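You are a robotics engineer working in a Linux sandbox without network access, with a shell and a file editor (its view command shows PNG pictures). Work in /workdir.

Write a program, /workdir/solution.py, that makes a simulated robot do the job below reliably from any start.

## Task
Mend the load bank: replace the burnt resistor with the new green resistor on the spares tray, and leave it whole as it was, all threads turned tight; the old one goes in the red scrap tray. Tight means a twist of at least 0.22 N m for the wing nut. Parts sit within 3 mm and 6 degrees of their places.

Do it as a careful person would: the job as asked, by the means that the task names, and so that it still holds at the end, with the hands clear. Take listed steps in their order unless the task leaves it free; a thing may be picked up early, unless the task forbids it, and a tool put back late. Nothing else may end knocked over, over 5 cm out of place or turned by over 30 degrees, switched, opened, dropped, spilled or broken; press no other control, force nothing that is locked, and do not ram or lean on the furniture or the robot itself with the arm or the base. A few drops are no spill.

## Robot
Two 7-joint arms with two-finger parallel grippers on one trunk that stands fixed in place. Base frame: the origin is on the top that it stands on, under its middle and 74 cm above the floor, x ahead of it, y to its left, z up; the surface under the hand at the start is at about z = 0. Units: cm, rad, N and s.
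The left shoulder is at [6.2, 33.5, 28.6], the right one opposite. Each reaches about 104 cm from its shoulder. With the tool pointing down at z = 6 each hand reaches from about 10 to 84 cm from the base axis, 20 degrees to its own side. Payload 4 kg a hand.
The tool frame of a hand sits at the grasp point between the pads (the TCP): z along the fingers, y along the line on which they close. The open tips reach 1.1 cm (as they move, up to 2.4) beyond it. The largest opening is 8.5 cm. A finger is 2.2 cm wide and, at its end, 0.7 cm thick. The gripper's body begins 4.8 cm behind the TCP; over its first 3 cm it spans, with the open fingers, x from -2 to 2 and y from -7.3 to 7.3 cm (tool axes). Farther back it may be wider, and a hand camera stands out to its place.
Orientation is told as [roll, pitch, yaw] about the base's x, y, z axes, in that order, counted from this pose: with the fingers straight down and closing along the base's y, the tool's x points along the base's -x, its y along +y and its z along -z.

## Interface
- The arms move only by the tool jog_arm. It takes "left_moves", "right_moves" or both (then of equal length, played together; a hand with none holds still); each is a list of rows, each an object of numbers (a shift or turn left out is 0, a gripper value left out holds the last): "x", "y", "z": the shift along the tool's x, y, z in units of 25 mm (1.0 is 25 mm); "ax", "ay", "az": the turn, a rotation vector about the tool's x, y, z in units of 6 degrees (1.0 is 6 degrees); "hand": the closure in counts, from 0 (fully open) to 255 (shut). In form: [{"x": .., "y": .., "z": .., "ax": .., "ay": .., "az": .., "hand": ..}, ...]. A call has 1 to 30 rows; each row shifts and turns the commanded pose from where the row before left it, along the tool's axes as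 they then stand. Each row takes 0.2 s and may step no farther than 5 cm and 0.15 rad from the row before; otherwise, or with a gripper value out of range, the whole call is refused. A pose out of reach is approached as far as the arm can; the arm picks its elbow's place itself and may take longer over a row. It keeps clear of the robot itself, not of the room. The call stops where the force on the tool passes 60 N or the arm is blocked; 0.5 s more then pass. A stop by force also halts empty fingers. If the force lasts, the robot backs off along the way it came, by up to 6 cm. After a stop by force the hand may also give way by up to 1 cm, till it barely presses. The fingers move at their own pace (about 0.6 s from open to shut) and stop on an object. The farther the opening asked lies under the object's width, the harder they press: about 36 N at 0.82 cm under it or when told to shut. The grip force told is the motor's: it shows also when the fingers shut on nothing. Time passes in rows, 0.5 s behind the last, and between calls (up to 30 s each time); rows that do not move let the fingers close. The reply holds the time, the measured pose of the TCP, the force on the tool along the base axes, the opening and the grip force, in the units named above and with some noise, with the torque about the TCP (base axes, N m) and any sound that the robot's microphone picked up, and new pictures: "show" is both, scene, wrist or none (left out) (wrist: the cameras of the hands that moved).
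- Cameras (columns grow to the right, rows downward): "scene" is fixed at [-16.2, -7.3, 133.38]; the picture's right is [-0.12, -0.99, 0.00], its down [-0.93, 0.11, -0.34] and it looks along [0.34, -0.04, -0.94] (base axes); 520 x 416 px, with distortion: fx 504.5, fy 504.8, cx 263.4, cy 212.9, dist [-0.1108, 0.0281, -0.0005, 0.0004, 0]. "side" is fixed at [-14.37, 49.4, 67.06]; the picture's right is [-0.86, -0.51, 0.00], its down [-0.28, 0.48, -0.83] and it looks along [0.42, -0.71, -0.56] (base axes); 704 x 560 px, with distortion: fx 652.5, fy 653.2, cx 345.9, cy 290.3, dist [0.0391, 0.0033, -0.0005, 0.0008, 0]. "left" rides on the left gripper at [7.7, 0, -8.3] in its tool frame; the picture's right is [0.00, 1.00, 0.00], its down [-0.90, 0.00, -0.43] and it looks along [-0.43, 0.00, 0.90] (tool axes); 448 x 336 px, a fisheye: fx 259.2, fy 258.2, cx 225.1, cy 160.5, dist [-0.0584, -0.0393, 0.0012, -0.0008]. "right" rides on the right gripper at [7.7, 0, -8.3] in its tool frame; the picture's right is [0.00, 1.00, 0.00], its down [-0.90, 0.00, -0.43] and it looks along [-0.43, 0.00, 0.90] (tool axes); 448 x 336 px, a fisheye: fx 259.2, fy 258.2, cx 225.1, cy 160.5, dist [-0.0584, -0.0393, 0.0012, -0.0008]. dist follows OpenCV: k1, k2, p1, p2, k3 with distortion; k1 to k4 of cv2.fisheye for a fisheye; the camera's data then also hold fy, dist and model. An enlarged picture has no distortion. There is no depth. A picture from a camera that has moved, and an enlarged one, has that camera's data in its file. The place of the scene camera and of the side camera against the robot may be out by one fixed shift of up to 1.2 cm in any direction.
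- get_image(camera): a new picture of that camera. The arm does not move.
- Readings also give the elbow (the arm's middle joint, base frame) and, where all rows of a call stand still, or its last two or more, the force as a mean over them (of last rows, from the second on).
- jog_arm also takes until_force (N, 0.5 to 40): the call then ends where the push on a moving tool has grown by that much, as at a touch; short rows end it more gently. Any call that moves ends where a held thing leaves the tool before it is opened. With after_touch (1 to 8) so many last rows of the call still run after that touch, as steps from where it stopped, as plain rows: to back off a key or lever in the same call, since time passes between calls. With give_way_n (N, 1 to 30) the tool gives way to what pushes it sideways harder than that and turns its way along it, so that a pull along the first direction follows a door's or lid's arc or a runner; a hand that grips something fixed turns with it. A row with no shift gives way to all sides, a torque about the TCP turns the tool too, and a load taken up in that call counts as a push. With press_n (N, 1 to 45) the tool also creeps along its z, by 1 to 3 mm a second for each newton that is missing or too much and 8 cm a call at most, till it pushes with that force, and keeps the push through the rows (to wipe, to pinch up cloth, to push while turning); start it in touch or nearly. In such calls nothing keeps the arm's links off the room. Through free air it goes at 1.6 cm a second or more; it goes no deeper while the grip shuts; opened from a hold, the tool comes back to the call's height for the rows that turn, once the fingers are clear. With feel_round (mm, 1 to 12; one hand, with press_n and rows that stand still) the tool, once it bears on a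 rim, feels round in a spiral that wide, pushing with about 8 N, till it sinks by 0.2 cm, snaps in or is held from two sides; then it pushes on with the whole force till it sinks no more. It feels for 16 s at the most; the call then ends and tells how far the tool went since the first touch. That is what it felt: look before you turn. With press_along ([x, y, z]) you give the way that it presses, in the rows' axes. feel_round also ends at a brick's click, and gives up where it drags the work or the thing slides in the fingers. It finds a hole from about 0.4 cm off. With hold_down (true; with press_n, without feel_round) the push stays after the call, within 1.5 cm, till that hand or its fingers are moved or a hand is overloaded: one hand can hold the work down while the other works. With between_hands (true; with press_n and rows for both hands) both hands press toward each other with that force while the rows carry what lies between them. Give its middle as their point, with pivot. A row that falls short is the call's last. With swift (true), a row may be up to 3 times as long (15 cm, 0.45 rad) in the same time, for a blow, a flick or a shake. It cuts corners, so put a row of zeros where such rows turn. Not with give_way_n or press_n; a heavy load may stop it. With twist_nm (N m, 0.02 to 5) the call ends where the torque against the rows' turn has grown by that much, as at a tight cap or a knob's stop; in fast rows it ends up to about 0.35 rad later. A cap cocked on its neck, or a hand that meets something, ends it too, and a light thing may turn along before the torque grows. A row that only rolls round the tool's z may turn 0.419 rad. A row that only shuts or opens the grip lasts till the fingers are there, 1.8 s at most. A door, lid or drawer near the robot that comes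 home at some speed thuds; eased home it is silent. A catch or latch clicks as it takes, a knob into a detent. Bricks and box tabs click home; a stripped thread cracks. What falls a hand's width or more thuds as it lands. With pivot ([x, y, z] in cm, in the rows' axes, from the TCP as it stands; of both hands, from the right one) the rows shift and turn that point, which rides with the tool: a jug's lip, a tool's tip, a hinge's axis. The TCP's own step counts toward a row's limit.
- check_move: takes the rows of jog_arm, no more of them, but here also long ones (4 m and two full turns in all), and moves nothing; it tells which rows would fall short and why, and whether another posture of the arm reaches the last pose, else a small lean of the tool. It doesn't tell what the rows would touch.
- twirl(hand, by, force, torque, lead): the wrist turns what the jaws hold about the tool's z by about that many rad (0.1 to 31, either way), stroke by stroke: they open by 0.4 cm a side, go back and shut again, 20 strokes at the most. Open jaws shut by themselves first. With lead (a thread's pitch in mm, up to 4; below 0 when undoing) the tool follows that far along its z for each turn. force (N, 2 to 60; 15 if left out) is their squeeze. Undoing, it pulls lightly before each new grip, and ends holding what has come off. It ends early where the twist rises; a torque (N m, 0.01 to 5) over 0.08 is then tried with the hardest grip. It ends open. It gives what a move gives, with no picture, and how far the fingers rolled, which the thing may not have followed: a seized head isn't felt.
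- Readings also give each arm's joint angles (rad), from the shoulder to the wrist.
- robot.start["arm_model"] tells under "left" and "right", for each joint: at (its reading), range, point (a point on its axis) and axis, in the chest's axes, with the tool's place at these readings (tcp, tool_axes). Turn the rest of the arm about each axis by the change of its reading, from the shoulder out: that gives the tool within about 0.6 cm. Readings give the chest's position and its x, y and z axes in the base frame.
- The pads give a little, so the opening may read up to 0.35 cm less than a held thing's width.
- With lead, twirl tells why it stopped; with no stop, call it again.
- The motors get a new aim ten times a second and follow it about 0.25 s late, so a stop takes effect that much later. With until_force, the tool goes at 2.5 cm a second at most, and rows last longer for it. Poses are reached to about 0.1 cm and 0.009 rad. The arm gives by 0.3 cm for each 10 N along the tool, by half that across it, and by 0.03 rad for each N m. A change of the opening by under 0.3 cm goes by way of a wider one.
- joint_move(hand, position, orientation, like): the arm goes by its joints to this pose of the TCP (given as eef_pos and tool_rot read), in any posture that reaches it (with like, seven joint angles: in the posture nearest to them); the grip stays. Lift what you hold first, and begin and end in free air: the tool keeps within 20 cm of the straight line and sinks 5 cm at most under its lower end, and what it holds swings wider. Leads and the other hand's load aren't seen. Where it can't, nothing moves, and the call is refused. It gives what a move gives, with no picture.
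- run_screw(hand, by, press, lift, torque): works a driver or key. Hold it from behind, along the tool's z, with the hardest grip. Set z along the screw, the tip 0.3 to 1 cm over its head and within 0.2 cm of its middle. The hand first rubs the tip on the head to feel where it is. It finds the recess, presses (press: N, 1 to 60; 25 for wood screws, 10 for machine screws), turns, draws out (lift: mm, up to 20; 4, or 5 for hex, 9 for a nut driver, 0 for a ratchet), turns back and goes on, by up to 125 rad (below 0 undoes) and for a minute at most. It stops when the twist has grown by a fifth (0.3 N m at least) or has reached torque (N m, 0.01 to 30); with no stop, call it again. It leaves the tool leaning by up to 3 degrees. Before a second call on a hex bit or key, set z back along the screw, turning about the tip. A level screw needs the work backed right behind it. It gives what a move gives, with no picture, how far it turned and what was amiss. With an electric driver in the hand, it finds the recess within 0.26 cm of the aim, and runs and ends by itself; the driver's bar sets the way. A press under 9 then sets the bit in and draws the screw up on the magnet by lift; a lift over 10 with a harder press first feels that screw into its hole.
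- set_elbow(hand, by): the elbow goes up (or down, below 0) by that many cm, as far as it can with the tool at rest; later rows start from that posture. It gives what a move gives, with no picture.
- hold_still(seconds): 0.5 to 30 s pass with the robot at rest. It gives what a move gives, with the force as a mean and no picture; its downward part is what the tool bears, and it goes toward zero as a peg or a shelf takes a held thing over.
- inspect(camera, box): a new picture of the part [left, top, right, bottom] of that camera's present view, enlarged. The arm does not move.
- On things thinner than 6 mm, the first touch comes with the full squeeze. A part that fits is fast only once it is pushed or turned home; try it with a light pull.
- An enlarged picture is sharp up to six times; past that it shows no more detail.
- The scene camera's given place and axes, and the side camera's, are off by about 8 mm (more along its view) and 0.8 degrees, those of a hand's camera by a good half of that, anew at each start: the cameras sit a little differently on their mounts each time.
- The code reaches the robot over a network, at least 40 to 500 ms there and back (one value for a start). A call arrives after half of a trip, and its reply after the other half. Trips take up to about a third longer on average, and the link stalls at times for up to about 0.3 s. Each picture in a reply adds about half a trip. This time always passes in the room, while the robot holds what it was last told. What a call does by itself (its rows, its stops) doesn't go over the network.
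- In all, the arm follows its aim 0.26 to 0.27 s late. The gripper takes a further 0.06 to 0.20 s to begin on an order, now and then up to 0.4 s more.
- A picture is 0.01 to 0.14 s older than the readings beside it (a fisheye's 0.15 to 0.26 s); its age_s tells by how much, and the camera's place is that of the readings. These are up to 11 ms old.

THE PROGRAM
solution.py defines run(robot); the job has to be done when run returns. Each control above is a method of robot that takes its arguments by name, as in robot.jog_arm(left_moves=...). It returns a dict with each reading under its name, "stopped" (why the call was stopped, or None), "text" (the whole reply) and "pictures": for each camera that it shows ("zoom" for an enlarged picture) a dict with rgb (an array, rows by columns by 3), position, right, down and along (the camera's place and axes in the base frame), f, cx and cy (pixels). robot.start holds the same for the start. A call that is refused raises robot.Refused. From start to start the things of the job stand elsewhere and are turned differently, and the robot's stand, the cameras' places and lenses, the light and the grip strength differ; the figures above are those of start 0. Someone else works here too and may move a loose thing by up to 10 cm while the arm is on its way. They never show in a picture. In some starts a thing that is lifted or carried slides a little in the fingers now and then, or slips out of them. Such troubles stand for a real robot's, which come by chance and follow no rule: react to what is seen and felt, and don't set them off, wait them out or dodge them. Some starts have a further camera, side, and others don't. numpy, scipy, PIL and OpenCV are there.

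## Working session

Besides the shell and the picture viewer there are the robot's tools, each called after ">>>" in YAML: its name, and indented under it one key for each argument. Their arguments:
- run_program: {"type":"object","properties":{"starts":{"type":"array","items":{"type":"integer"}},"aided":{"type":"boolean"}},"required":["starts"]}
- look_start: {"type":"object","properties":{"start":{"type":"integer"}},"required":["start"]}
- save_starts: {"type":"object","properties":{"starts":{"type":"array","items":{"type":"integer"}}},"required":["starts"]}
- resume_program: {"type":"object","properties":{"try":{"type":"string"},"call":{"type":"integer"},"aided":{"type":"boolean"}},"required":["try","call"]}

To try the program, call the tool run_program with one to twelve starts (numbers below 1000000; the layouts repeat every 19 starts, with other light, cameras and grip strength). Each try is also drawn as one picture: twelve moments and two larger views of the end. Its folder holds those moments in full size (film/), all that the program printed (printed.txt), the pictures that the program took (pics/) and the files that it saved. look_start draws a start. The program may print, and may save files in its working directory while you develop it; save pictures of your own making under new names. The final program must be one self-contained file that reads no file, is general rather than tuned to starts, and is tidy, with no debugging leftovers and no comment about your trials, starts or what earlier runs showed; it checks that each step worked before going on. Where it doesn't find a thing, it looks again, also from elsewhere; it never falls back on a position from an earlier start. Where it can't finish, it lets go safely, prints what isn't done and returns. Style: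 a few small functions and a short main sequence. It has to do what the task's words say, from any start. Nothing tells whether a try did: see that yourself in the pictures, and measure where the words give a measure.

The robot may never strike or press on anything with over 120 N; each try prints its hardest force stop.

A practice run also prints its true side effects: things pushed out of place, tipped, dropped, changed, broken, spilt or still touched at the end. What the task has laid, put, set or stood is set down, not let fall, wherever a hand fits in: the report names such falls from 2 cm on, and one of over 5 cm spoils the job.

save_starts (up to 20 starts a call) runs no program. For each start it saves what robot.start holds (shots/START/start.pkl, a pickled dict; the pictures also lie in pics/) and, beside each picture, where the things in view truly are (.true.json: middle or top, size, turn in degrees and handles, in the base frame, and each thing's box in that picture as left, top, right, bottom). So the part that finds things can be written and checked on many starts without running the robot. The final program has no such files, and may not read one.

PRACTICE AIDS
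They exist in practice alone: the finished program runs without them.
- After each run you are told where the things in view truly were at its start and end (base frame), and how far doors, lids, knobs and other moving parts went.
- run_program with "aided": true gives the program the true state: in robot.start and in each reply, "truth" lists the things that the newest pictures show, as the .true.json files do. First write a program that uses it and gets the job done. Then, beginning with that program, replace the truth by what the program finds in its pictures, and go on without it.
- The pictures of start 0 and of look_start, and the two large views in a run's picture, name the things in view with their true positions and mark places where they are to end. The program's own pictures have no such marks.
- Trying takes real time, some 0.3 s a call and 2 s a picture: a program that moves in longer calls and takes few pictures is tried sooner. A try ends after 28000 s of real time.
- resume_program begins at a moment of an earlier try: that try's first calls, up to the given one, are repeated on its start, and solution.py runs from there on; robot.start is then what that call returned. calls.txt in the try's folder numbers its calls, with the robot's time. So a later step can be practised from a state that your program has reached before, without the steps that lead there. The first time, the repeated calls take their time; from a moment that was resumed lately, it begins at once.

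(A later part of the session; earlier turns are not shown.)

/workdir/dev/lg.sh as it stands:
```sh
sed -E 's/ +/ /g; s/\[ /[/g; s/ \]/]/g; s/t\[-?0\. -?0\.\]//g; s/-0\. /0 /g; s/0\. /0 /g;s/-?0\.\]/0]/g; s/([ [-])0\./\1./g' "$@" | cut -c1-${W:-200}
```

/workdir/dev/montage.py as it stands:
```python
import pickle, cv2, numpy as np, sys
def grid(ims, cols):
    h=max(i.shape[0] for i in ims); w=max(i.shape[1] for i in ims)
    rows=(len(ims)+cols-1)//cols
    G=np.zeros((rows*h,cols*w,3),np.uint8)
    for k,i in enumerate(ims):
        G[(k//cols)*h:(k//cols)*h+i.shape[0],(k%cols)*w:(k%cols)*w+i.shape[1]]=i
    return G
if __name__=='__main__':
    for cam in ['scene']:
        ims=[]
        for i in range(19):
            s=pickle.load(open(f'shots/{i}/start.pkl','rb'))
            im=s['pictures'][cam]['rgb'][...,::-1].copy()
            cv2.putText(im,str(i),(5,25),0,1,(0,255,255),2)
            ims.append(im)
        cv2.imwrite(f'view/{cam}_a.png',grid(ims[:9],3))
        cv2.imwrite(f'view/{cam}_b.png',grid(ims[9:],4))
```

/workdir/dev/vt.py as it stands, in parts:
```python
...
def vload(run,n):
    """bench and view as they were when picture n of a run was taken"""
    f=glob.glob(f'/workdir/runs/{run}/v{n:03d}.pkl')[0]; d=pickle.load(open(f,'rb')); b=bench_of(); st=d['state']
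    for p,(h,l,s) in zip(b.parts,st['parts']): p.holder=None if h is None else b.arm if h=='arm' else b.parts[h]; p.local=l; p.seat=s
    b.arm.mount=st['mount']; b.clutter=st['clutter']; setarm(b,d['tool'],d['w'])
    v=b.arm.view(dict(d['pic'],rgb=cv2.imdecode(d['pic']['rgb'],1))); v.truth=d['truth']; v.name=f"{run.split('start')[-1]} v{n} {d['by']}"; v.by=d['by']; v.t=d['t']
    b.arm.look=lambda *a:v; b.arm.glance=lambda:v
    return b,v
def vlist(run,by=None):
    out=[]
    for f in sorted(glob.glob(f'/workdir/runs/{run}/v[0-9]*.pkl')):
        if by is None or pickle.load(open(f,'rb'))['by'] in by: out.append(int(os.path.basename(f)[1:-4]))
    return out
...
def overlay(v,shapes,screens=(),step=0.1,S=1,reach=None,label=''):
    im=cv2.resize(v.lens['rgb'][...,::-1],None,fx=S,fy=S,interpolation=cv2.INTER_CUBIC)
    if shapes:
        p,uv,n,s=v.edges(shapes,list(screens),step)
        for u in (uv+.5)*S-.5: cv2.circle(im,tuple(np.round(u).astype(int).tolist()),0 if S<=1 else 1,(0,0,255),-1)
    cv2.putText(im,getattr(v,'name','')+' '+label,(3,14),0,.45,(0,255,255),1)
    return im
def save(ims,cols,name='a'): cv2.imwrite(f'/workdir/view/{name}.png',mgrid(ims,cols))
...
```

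```bash
cd /workdir; for s in 57 59 60 75 68 64 73 70; do echo == $s; grep -E "DROP|LANDED|STUCK|unwind" runs/019_start$s/log.txt | W=230 bash dev/lg.sh; done
```

```text
== 57
 unwind from [.32 .24 .94 1.46 -.19 1.54 -2.53]
DROP wing nut [32.75 -19.61 19.4] y90.9  ['heard: thud']
LANDED wing nut [([32.8, -19.6, .9], 93.0, 0, [.0, 1.8]), ([32.8, -19.6, .9], 93.0, 0, [.0, 1.8])]
DROP wing nut [15.85 -4.6 19.43] y71.0 t[.2 .2] ['heard: thud']
LANDED wing nut [([15.9, -4.5, .9], 75.0, 0, [.0, 1.8]), ([32.8, -19.6, .9], 93.0, 0, [.0, 1.8]), ([15.9, -4.5, .9], 75.0, 0, [.0, 1.8]), ([32.8, -19.6, .9], 93.0, 0, [.0, 1.8])]
DROP clamp bar [15.94 -5.9 19.47] y-110.4 t[0 -.2] ['heard: thud']
LANDED clamp bar [([20.7, -9.7, 1.4], -151.0, 9, [.0, 2.8]), ([20.7, -9.7, 1.4], -151.0, 9, [.0, 2.8])]
DROP ceramic bush [32.84 -19.53 19.25] y-98.7 t[.3 0] ['heard: thud']
LANDED ceramic bush []
DROP burnt resistor [16.01 -9.07 19.5] y-158.7 t[.1 .1] ['heard: thud']
LANDED burnt resistor [([10.1, -4.3, 2.1], 60.0, 90, [-.3, 4.5]), ([10.1, -4.3, 2.1], 60.0, 90, [-.3, 4.5])]
DROP new resistor [14.35 -14.98 19.14] y-69.2 t[-.2 .1] ['heard: thud']
LANDED new resistor [([12.8, -17.3, 1.7], -45.0, 90, [-1.2, 4.7]), ([12.8, -17.3, 1.7], -45.0, 90, [-1.2, 4.7])]
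== 59
 unwind from [-.81 -.1 -.29 1.54 -.03 1.69 -2.62]
DROP wing nut [29.52 -19.47 19.33] y30.2 t[.1 -.4] ['heard: thud']
LANDED wing nut [([29.5, -19.4, .9], -150.0, 0, [.0, 1.8]), ([29.5, -19.4, .9], -150.0, 0, [.0, 1.8])]
DROP wing nut [27.95 -18.04 19.37] y34.4 t[-.1 .1] ['heard: thud']
LANDED wing nut [([28.7, -18.8, 1.1], -143.0, 56, [-.7, 2.8]), ([29.5, -19.5, .9], -150.0, 0, [.0, 1.8]), ([28.7, -18.8, 1.1], -143.0, 56, [-.7, 2.8]), ([29.5, -19.5, .9], -150.0, 0, [.0, 1.8])]
403.7 STUCK in choose_grip clamp bar: the hand cannot get at the clamp bar 
406.8 STUCK in choose_grip clamp bar: the hand cannot get at the clamp bar 
== 60
 unwind from [1.39 -.29 .71 1.62 .19 1.73 2.47]
 unwind from [2.57 -.61 1.54 1.99 .65 1.25 1.25]
DROP wing nut [30.99 -.08 19.28] y53.4 t[-.1 0] ['heard: thud']
LANDED wing nut [([31.0, -.1, .9], 59.0, 0, [.0, 1.8]), ([31.0, -.1, .9], 59.0, 0, [.0, 1.8])]
DROP wing nut [33.55 -13.04 19.34] y112.3  ['heard: thud']
LANDED wing nut [([37.5, -3.3, .9], -79.0, 180, [.0, 1.8]), ([31.0, -.1, .9], 59.0, 0, [.0, 1.8]), ([37.5, -3.3, .9], -79.0, 180, [.0, 1.8]), ([31.0, -.1, .9], 59.0, 0, [.0, 1.8])]
DROP clamp bar [31.02 .14 19.37] y6.8 t[-.2 .1] ['heard: thud']
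LANDED clamp bar [([31.2, 3.2, .5], 5.0, 0, [.0, 1.0]), ([31.2, 3.2, .5], 5.0, 0, [.0, 1.0])]
DROP ceramic bush [17.55 -4.47 19.38] y-67.1 t[.3 0] ['heard: thud']
LANDED ceramic bush [([17.4, -4.5, .9], -67.0, 180, [.0, 1.8]), ([17.4, -4.5, .9], -67.0, 180, [.0, 1.8])]
DROP burnt resistor [40.39 -17.89 19.2] y-125.3  ['heard: thud']
LANDED burnt resistor [([41.3, -24.0, 1.6], 12.0, 90, [-1.6, 4.8]), ([41.3, -24.0, 1.6], 12.0, 90, [-1.6, 4.8])]
DROP new resistor [34.07 -2.82 19.5] y-41.3 t[-.4 -.2] ['heard: thud']
LANDED new resistor [([33.0, -10.9, 3.4], 158.0, 89, [.8, 6.1]), ([33.0, -10.9, 3.4], 158.0, 89, [.8, 6.1])]
== 75
 unwind from [.6 .36 1.32 1.69 -.35 1.37 -2.37]
DROP wing nut [23.6 -21.82 19.29] y104.6  ['heard: thud']
LANDED wing nut [([20.0, -17.0, 1.9], 41.0, 120, [.8, 3.0]), ([20.0, -17.0, 1.9], 41.0, 120, [.8, 3.0])]
DROP wing nut [30.99 -19.52 19.38] y28.6 t[0 .1] ['heard: thud']
LANDED wing nut [([31.0, -19.5, .9], 18.0, 0, [.0, 1.8]), ([20.0, -17.0, 1.9], 41.0, 120, [.8, 3.0]), ([31.0, -19.5, .9], 18.0, 0, [.0, 1.8]), ([20.0, -17.0, 1.9], 41.0, 120, [.8, 3.0])]
DROP clamp bar [31.08 -20.96 19.41] y-154.7  ['heard: thud']
LANDED clamp bar [([33.8, -27.1, .5], -157.0, 0, [.0, 1.0]), ([33.8, -27.1, .5], -157.0, 0, [.0, 1.0])]
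DROP ceramic bush [23.54 -21.75 19.36] y-113.9 t[.2 .1] ['heard: thud']
LANDED ceramic bush [([34.2, -23.8, 1.4], -29.0, 15, [-.2, 3.1]), ([34.2, -23.8, 1.4], -29.0, 15, [-.2, 3.1])]
DROP burnt resistor [28.07 -24.06 19.33] y-158.4 t[-.2 .1] ['heard: thud']
LANDED burnt resistor [([27.3, -24.5, 5.5], -55.0, 0, [.0, 11.0]), ([27.3, -24.5, 5.5], -55.0, 0, [.0, 11.0])]
DROP new resistor [34.06 -16.47 19.28] y45.4 t[.2 -.3] []
LANDED new resistor [([34.6, -16.1, 5.5], 135.0, 0, [.0, 11.0]), ([34.6, -16.1, 5.5], 135.0, 0, [.0, 11.0])]
== 68
 unwind from [.25 .36 .96 1.34 -.29 1.59 -2.47]
 unwind from [2.18 -.39 1.14 2.24 .39 1.09 .9]
DROP wing nut [29.58 -8.94 19.44] y45.8 t[-.1 0] ['heard: thud']
LANDED wing nut [([29.5, -9.0, .9], 59.0, 0, [.0, 1.8]), ([29.5, -9.0, .9], 59.0, 0, [.0, 1.8])]
DROP wing nut [24.73 -12.43 19.41] y115.2 t[0 .1] ['heard: thud']
LANDED wing nut [([24.7, -12.2, 2.2], 119.0, 0, [1.3, 3.1]), ([29.5, -9.0, .9], 59.0, 0, [.0, 1.8]), ([24.7, -12.2, 2.2], 119.0, 0, [1.3, 3.1]), ([29.5, -9.0, .9], 59.0, 0, [.0, 1.8])]
DROP clamp bar [30.8 -7.39 19.55] y-88.4 t[-.3 .2] ['heard: thud']
LANDED clamp bar [([38.9, -6.1, .5], -77.0, 0, [.0, 1.0]), ([38.9, -6.1, .5], -77.0, 0, [.0, 1.0])]
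DROP ceramic bush [30.91 -10.53 19.31] y-93.0  ['heard: thud']
LANDED ceramic bush [([30.6, -10.2, .9], -89.0, 180, [.0, 1.8]), ([30.6, -10.2, .9], -89.0, 180, [.0, 1.8])]
DROP burnt resistor [29.45 -19.46 19.16] y-146.8 t[-.1 .1] ['heard: thud']
LANDED burnt resistor [([34.7, -25.8, 1.6], 57.0, 90, [-1.6, 4.8]), ([34.7, -25.8, 1.6], 57.0, 90, [-1.6, 4.8])]
DROP new resistor [27.92 -3.05 19.36] y8.0 t[.1 .1] []
LANDED new resistor [([29.1, -10.9, 2.3], .0, 82, [-1.6, 6.2]), ([29.1, -10.9, 2.3], .0, 82, [-1.6, 6.2])]
== 64
 unwind from [-1.21 -.32 -.59 1.67 -.18 1.74 -2.53]
DROP wing nut [28.08 -16.51 19.55] y37.0 t[-.2 -.2] ['heard: thud']
LANDED wing nut [([28.0, -16.4, .9], -145.0, 0, [.0, 1.8]), ([28.0, -16.4, .9], -145.0, 0, [.0, 1.8])]
DROP wing nut [29.5 -15.17 19.51] y37.0 t[-.1 .1] ['heard: thud']
LANDED wing nut [([39.9, -14.9, .9], 172.0, 0, [.0, 1.8]), ([30.3, -18.2, .7], -120.0, 90, [-.5, 1.9]), ([39.9, -14.9, .9], 172.0, 0, [.0, 1.8]), ([30.3, -18.2, .7], -120.0, 90, [-.5, 1.9])]
DROP clamp bar [22.24 -14.37 19.45] y-119.8  ['heard: thud']
LANDED clamp bar [([36.6, -20.2, .5], -90.0, 180, [.0, 1.0]), ([36.6, -20.2, .5], -90.0, 180, [.0, 1.0])]
DROP ceramic bush [27.92 -16.5 19.38] y-97.9 t[0 -.1] ['heard: thud']
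LANDED ceramic bush [([27.8, -16.5, .9], -94.0, 180, [.0, 1.8]), ([27.8, -16.5, .9], -94.0, 180, [.0, 1.8])]
DROP burnt resistor [29.51 -5.98 19.3] y94.8 t[.1 -.3] ['heard: thud']
LANDED burnt resistor [([29.6, -5.4, 5.5], 177.0, 0, [.0, 11.0]), ([29.6, -5.4, 5.5], 177.0, 0, [.0, 11.0])]
DROP new resistor [25.05 -25.68 19.5] y36.7 t[0 .4] ['heard: thud']
LANDED new resistor [([25.6, -25.3, 5.5], 124.0, 0, [.0, 11.0]), ([25.6, -25.3, 5.5], 124.0, 0, [.0, 11.0])]
== 73
 unwind from [.01 .17 .52 1.7 -.09 1.29 -2.61]
DROP wing nut [31.08 -10.45 19.37] y42.3 t[.1 0] ['heard: thud']
LANDED wing nut [([31.1, -10.4, .9], -132.0, 0, [.0, 1.8]), ([31.1, -10.4, .9], -132.0, 0, [.0, 1.8])]
DROP wing nut [26.22 -13.8 19.29] y111.4  ['heard: thud']
LANDED wing nut [([26.3, -13.8, 2.2], -62.0, 0, [1.3, 3.1]), ([31.1, -10.4, .9], -132.0, 0, [.0, 1.8]), ([26.3, -13.8, 2.2], -62.0, 0, [1.3, 3.1]), ([31.1, -10.4, .9], -132.0, 0, [.0, 1.8])]
DROP clamp bar [31.09 -18.01 19.4] y-149.4 t[.1 -.1] ['heard: thud']
LANDED clamp bar [([31.1, -18.0, .5], -148.0, 0, [.0, 1.0]), ([31.1, -18.0, .5], -148.0, 0, [.0, 1.0])]
DROP ceramic bush [31.17 -10.61 19.21] y176.8 t[-.1 -.2] ['heard: thud']
LANDED ceramic bush [([36.7, -6.3, .9], 72.0, 0, [.0, 1.8]), ([36.7, -6.3, .9], 72.0, 0, [.0, 1.8])]
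DROP burnt resistor [18.71 -17.41 19.29] y116.1  ['heard: thud']
LANDED burnt resistor []
DROP new resistor [30.93 -4.56 19.25] y79.5  ['heard: thud']
LANDED new resistor [([31.0, -3.9, 5.5], 170.0, 0, [.0, 11.0]), ([31.0, -3.9, 5.5], 170.0, 0, [.0, 11.0])]
== 70
 unwind from [.39 .4 -.32 1.13 .12 1.62 2.46]
DROP wing nut [29.53 -5.97 19.42] y48.8 t[-.3 .4] ['heard: thud']
LANDED wing nut [([29.7, -6.0, .9], -140.0, 0, [.0, 1.8]), ([29.7, -6.0, .9], -140.0, 0, [.0, 1.8])]
DROP wing nut [29.49 -5.93 19.31] y49.2 t[-.1 .1] ['heard: thud']
LANDED wing nut [([31.5, -3.7, .6], 19.0, 120, [-.5, 1.7]), ([29.3, -6.0, .9], -146.0, 0, [.0, 1.8]), ([31.5, -3.7, .6], 19.0, 120, [-.5, 1.7]), ([29.3, -6.0, .9], -146.0, 0, [.0, 1.8])]
DROP clamp bar [30.3 3.01 19.48] y-144.0 t[.3 .1] ['heard: thud']
LANDED clamp bar [([31.8, .9, .5], -144.0, 180, [.0, 1.0]), ([31.8, .9, .5], -144.0, 180, [.0, 1.0])]
DROP ceramic bush [14.43 12.04 19.16] y-145.9 t[-.1 -.1] ['heard: thud']
LANDED ceramic bush [([14.5, 12.1, .9], -141.0, 180, [.0, 1.8]), ([14.5, 12.1, .9], -141.0, 180, [.0, 1.8])]
DROP burnt resistor [15.95 13.69 19.4] y123.4 t[0 -.5] ['heard: thud']
LANDED burnt resistor [([26.0, 14.5, 2.7], -62.0, 90, [-.6, 5.9]), ([26.0, 14.5, 2.7], -62.0, 90, [-.6, 5.9])]
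DROP new resistor [24.8 -10.65 19.24] y3.8 t[.1 .3] ['heard: thud']
LANDED new resistor [([25.5, -10.4, 5.5], 101.0, 0, [.0, 11.0]), ([25.5, -10.4, 5.5], 101.0, 0, [.0, 11.0])]
```

```bash
cd /workdir && grep -n "" runs/019_start59/log.txt | sed -n '/> grasp clamp bar/,$p' | head -32 | W=220 bash dev/lg.sh; for s in 57 60 68; do grep -n -B6 -A3 "unwind from" runs/019_start$s/log.txt | tail -11| W=170 bash dev/lg.sh; done
```

```text
215:386.7 > grasp clamp bar
216: 388.2 rjog1 [28.59 -18.79 33.06] y32.0 t[.1 -.1] F=[.1 -.5 .1] Mz=0.01 w=4.21 
217:388.2 = choose_grip clamp bar -> [0 0 2.55] y180.0  at [16.43 -12.54 14.5] y-134.6  d [0 0 0] y-.0  local [0 0 14.5] y0.0  cpu .1
218: 390.0 rjog6 [16.48 -12.61 22.94] y45.5 t[-.2 .6] F=[.1 -.2 .5] Mz=-.05 w=4.21 
219: fit v34 recognise n28 seen .81 d [-.02 -.02 0] y-.3 
220: fit v34 recognise n28 seen .37 d [.03 -.02 0] y0.2 
221:390.0 = examine load bank -> True at [16.42 -12.6 0] y-134.9  d [.04 .04 0] y-.3  cpu 2.0
222: 395.1 rjog12 {'until_force': 4.0} [16.41 -12.55 17.1] y45.4 t[.1 -.1] F=[-.2 .6 0] Mz=0.0 w=4.21 
223: 395.1 settle .0s miss [-.01 .05 .05] F=[-.2 .6 0]
224: 396.3 rjog1 [16.41 -12.56 17.1] y44.9 t[.2 -.2] F=[-.9 -.6 -.1] Mz=-.01 w=2.21 
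225: true grasp clamp bar [16.4, -12.6, 15.0] y-135.0 t0 load bank [16.3, -12.6, 8.4] y-135.0 t0
226:396.3 > lift clamp bar
227: 398.9 rjog10 {'until_force': 7} [16.38 -12.56 22.01] y45.1 t[.1 -.3] F=[-.4 -.6 .9] Mz=0.0 w=1.8 
228: 400.0 rjog2 [16.38 -12.57 21.98] y45.1 t[.1 -.1] F=[.1 -1. .4] Mz=0.0 w=1.2 stopped in row 2 (right hand): the held thing left the tool; the commanded pose is now the 
229:400.0 > recover 
230: 401.2 rjog1 [16.38 -12.57 21.98] y45.1 t[.1 -.1] F=[.2 .5 -.5] Mz=-.01 w=4.61 
231: 402.4 rjog3 {'until_force': 15} [16.38 -12.57 23.06] y45.1 t[.1 -.3] F=[.7 -.4 -.3] Mz=0.02 w=4.61 
232:402.4 > grasp clamp bar
233: 403.7 rjog1 [16.4 -12.55 23.01] y45.1 t[.1 -.3] F=[.3 .4 -.2] Mz=0.0 w=4.21 
234:403.7 STUCK in choose_grip clamp bar: the hand cannot get at the clamp bar 
235:403.7 > recover 
236: 404.7 rjog1 [16.4 -12.55 23.01] y45.1 t[.1 -.3] F=[-.1 -.1 -.8] Mz=-.01 w=4.62 
237: 405.5 rjog1 {'until_force': 15} [16.4 -12.55 23.01] y45.1 t[.1 -.3] F=[-.4 .4 .4] Mz=0.02 w=4.62 
238:405.5 > grasp clamp bar
239: 406.8 rjog1 [16.4 -12.55 23.01] y45.1 t[.1 -.3] F=[-.6 -.6 -.2] Mz=0.01 w=4.17 
240:406.8 STUCK in choose_grip clamp bar: the hand cannot get at the clamp bar 
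241:Traceback (most recent call last):
242: File "solution.py", line 1265, in run
243: persist(bench,drop,part,0 if part is bench.spare else (0,0,6)[(k+i)%3])
244: ~~~~~~~^^^^^^^^^^^^^^^^^^^^^^^^^^^^^^^^^^^^^^^^^^^^^^^^^^^^^^^^^^^^^^^^
245: File "solution.py", line 1126, in persist
246: return step(bench, *parts)
1-.0 > survey 
2- fit vNone guess_bank n8 seen .69 d [.02 -.08 0] y-1.1 
3- fit vNone guess_bank n8 seen .36 d [.17 0 0] y0.2 
4- fit vNone guess_bank n8 seen .19 d [-.04 -.33 0] y1.7 
5- 8.8 ljog20 [54.39 -.35 33.] y180.0 t[-.1 .1] F=[-1.3 -.2 .2] Mz=0.0 w=8.52 
6- 15.1 ljog20 [29.97 50.05 33.06] y180.0 t[0 -.2] F=[-.5 -.3 .2] Mz=-.02 w=8.52 
7: unwind from [.32 .24 .94 1.46 -.19 1.54 -2.53]
8- 16.7 rjog3 [42.27 -47.95 32.92] y180.0  F=[.5 -1.3 -.5] Mz=-.03 w=8.5 
9- 18.5 rjog4 [33.71 -44.52 33.04] y180.0 t[-.1 0] F=[.2 .7 -.4] Mz=0.0 w=8.5 
10- 28.9 unwound [-.34 -.02 .05 1.81 0 1.35 0] [33.72 -44.41 32.99] y-22.6 t[0 .1]
--
42-108.6 = examine new resistor -> True at [25.85 -39.5 0] y-132.4  d [.12 .58 0] y-132.4  cpu 2.8
43-108.6 = seek new resistor -> None at [25.85 -39.5 0] y-132.4  d cpu 5.3
44-108.6 > unscrew wing nut
45- 113.9 rjog1 [25.73 -40.05 33.04] y-19.6 t[-.1 .1] F=[.2 .3 .1] Mz=-.01 w=4.59 
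46-113.9 = choose_grip wing nut -> [0 0 2.6] y180.0  at [34.65 -16.14 15.5] y-35.3  d [0 0 0] y0.0  local [4.2 0 15.5] y0.0  cpu .0
47- 119.2 rjog22 [34.67 -15.86 22.97] y144.6 t[.1 -.1] F=[-.2 -.3 0] Mz=0.01 w=4.59 
48: unwind from [2.57 -.61 1.54 1.99 .65 1.25 1.25]
49- 120.8 rjog4 [34.71 -15.97 32.98] y144.6 t[-.1 -.1] F=[.3 -.1 -.1] Mz=-.01 w=4.59 
50- 130.1 unwound [.79 -.03 .25 1.81 .01 1.35 0] [31.75 -17.6 33.03] y31.1 t[-.2 0]
51- 134.1 rjog16 [34.63 -16.25 22.88] y144.4 t[.4 -.3] F=[.3 -.9 0] Mz=0.0 w=4.6 
--
55-112.0 = seek new resistor -> None at [12.97 -40.88 0] y-103.3  d cpu 12.4
56-112.0 > unscrew wing nut
57- 116.3 rjog1 [13.37 -40.66 32.95] y-45.2 t[-.1 -.1] F=[-.4 -.2 0] Mz=0.01 w=4.61 
58-116.3 = choose_grip wing nut -> [0 0 2.6] y180.0  at [23.45 -17.76 15.5] y-57.0  d [0 0 0] y-.0  local [4.2 0 15.5] y0.0  cpu .0
59- 118.5 rjog7 [35.95 -34.38 33.19] y-1.9 t[.3 .2] F=[.1 -.4 .3] Mz=-.04 w=4.63 
60- 122.5 rjog17 [23.57 -17.83 22.8] y123.4 t[-.1 -.4] F=[-.4 -.1 -.5] Mz=0.01 w=4.63 
61: unwind from [2.18 -.39 1.14 2.24 .39 1.09 .9]
62- 123.9 rjog4 [23.71 -17.74 33.02] y123.3 t[.1 -.4] F=[.5 -1.7 -.1] Mz=0.0 w=4.61 
63- 125.1 rjog3 [28.69 -13.4 33.09] y123.3 t[.1 .1] F=[-.2 0 -1.1] Mz=0.03 w=4.61 
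64- 131.2 unwound [1.07 -.03 .36 1.81 .01 1.35 -.01] [28.72 -13.43 32.98] y40.7 
```

```bash
cd /workdir && ls runs/019_start59/film | tail -4; export OMP_NUM_THREADS=1; cat > dev/t22.py <<'E'
from vt import *
ims=[]
for s in (57,60,75,68,64,73,70,59):
    r=f'019_start{s}'
    L=vlist(r,('drop',))
    for n in L:
        b,v=vload(r,n)
        if v.lens.get('model')!='fisheye': ims.append(cv2.resize(overlay(v,None),(230,230)))
        
print(len(ims)); save(ims,8)
E
python3 dev/t22.py
```

```text
08_245s.png
09_291s.png
10_365s.png
11_407s.png
42
```

View /workdir/view/a.png

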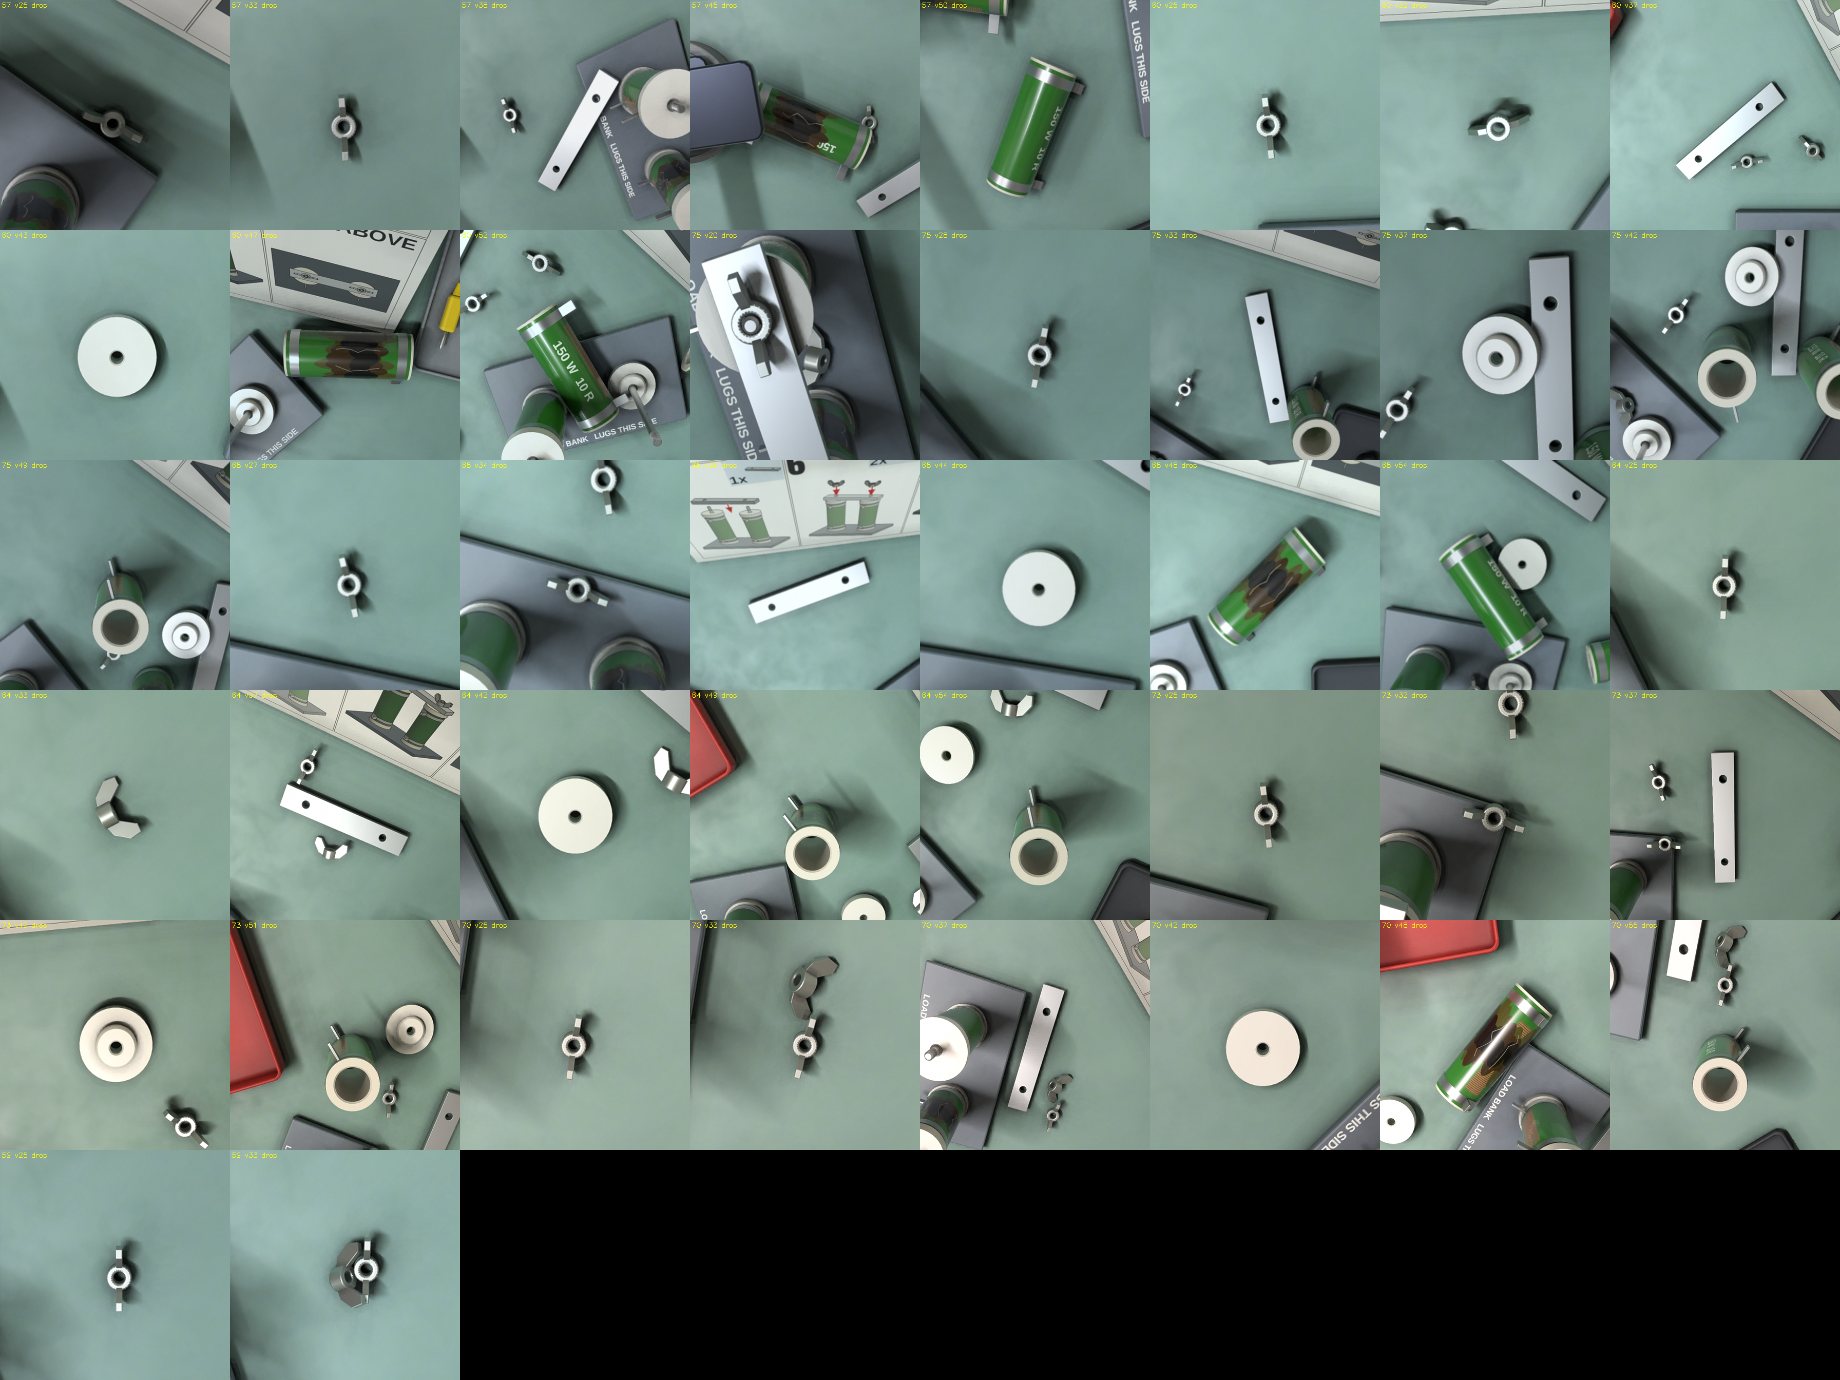

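```bash
cd /workdir && python3 -c "
import cv2
im=cv2.imread('runs/019_start59/film/11_407s.png'); print(im.shape); h,w=im.shape[:2]
cv2.imwrite('view/a.png',im)"; grep -c . runs/019_start59/calls.txt
```

```text
(400, 640, 3)
167
```

View /workdir/view/a.png

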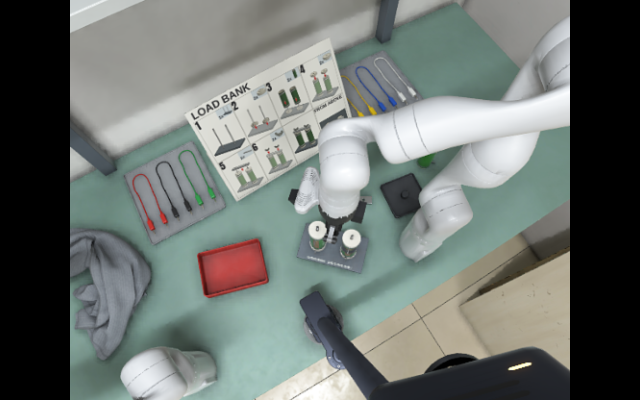

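```bash
cd /workdir && python3 -c "
import cv2,numpy as np
ims=[cv2.resize(cv2.imread('runs/019_start59/film/'+f)[150:300,260:410],None,fx=4,fy=4,interpolation=cv2.INTER_CUBIC) for f in ('10_365s.png','11_407s.png')]
cv2.imwrite('view/a.png',np.hstack(ims))"
```

```text
(no output)
```

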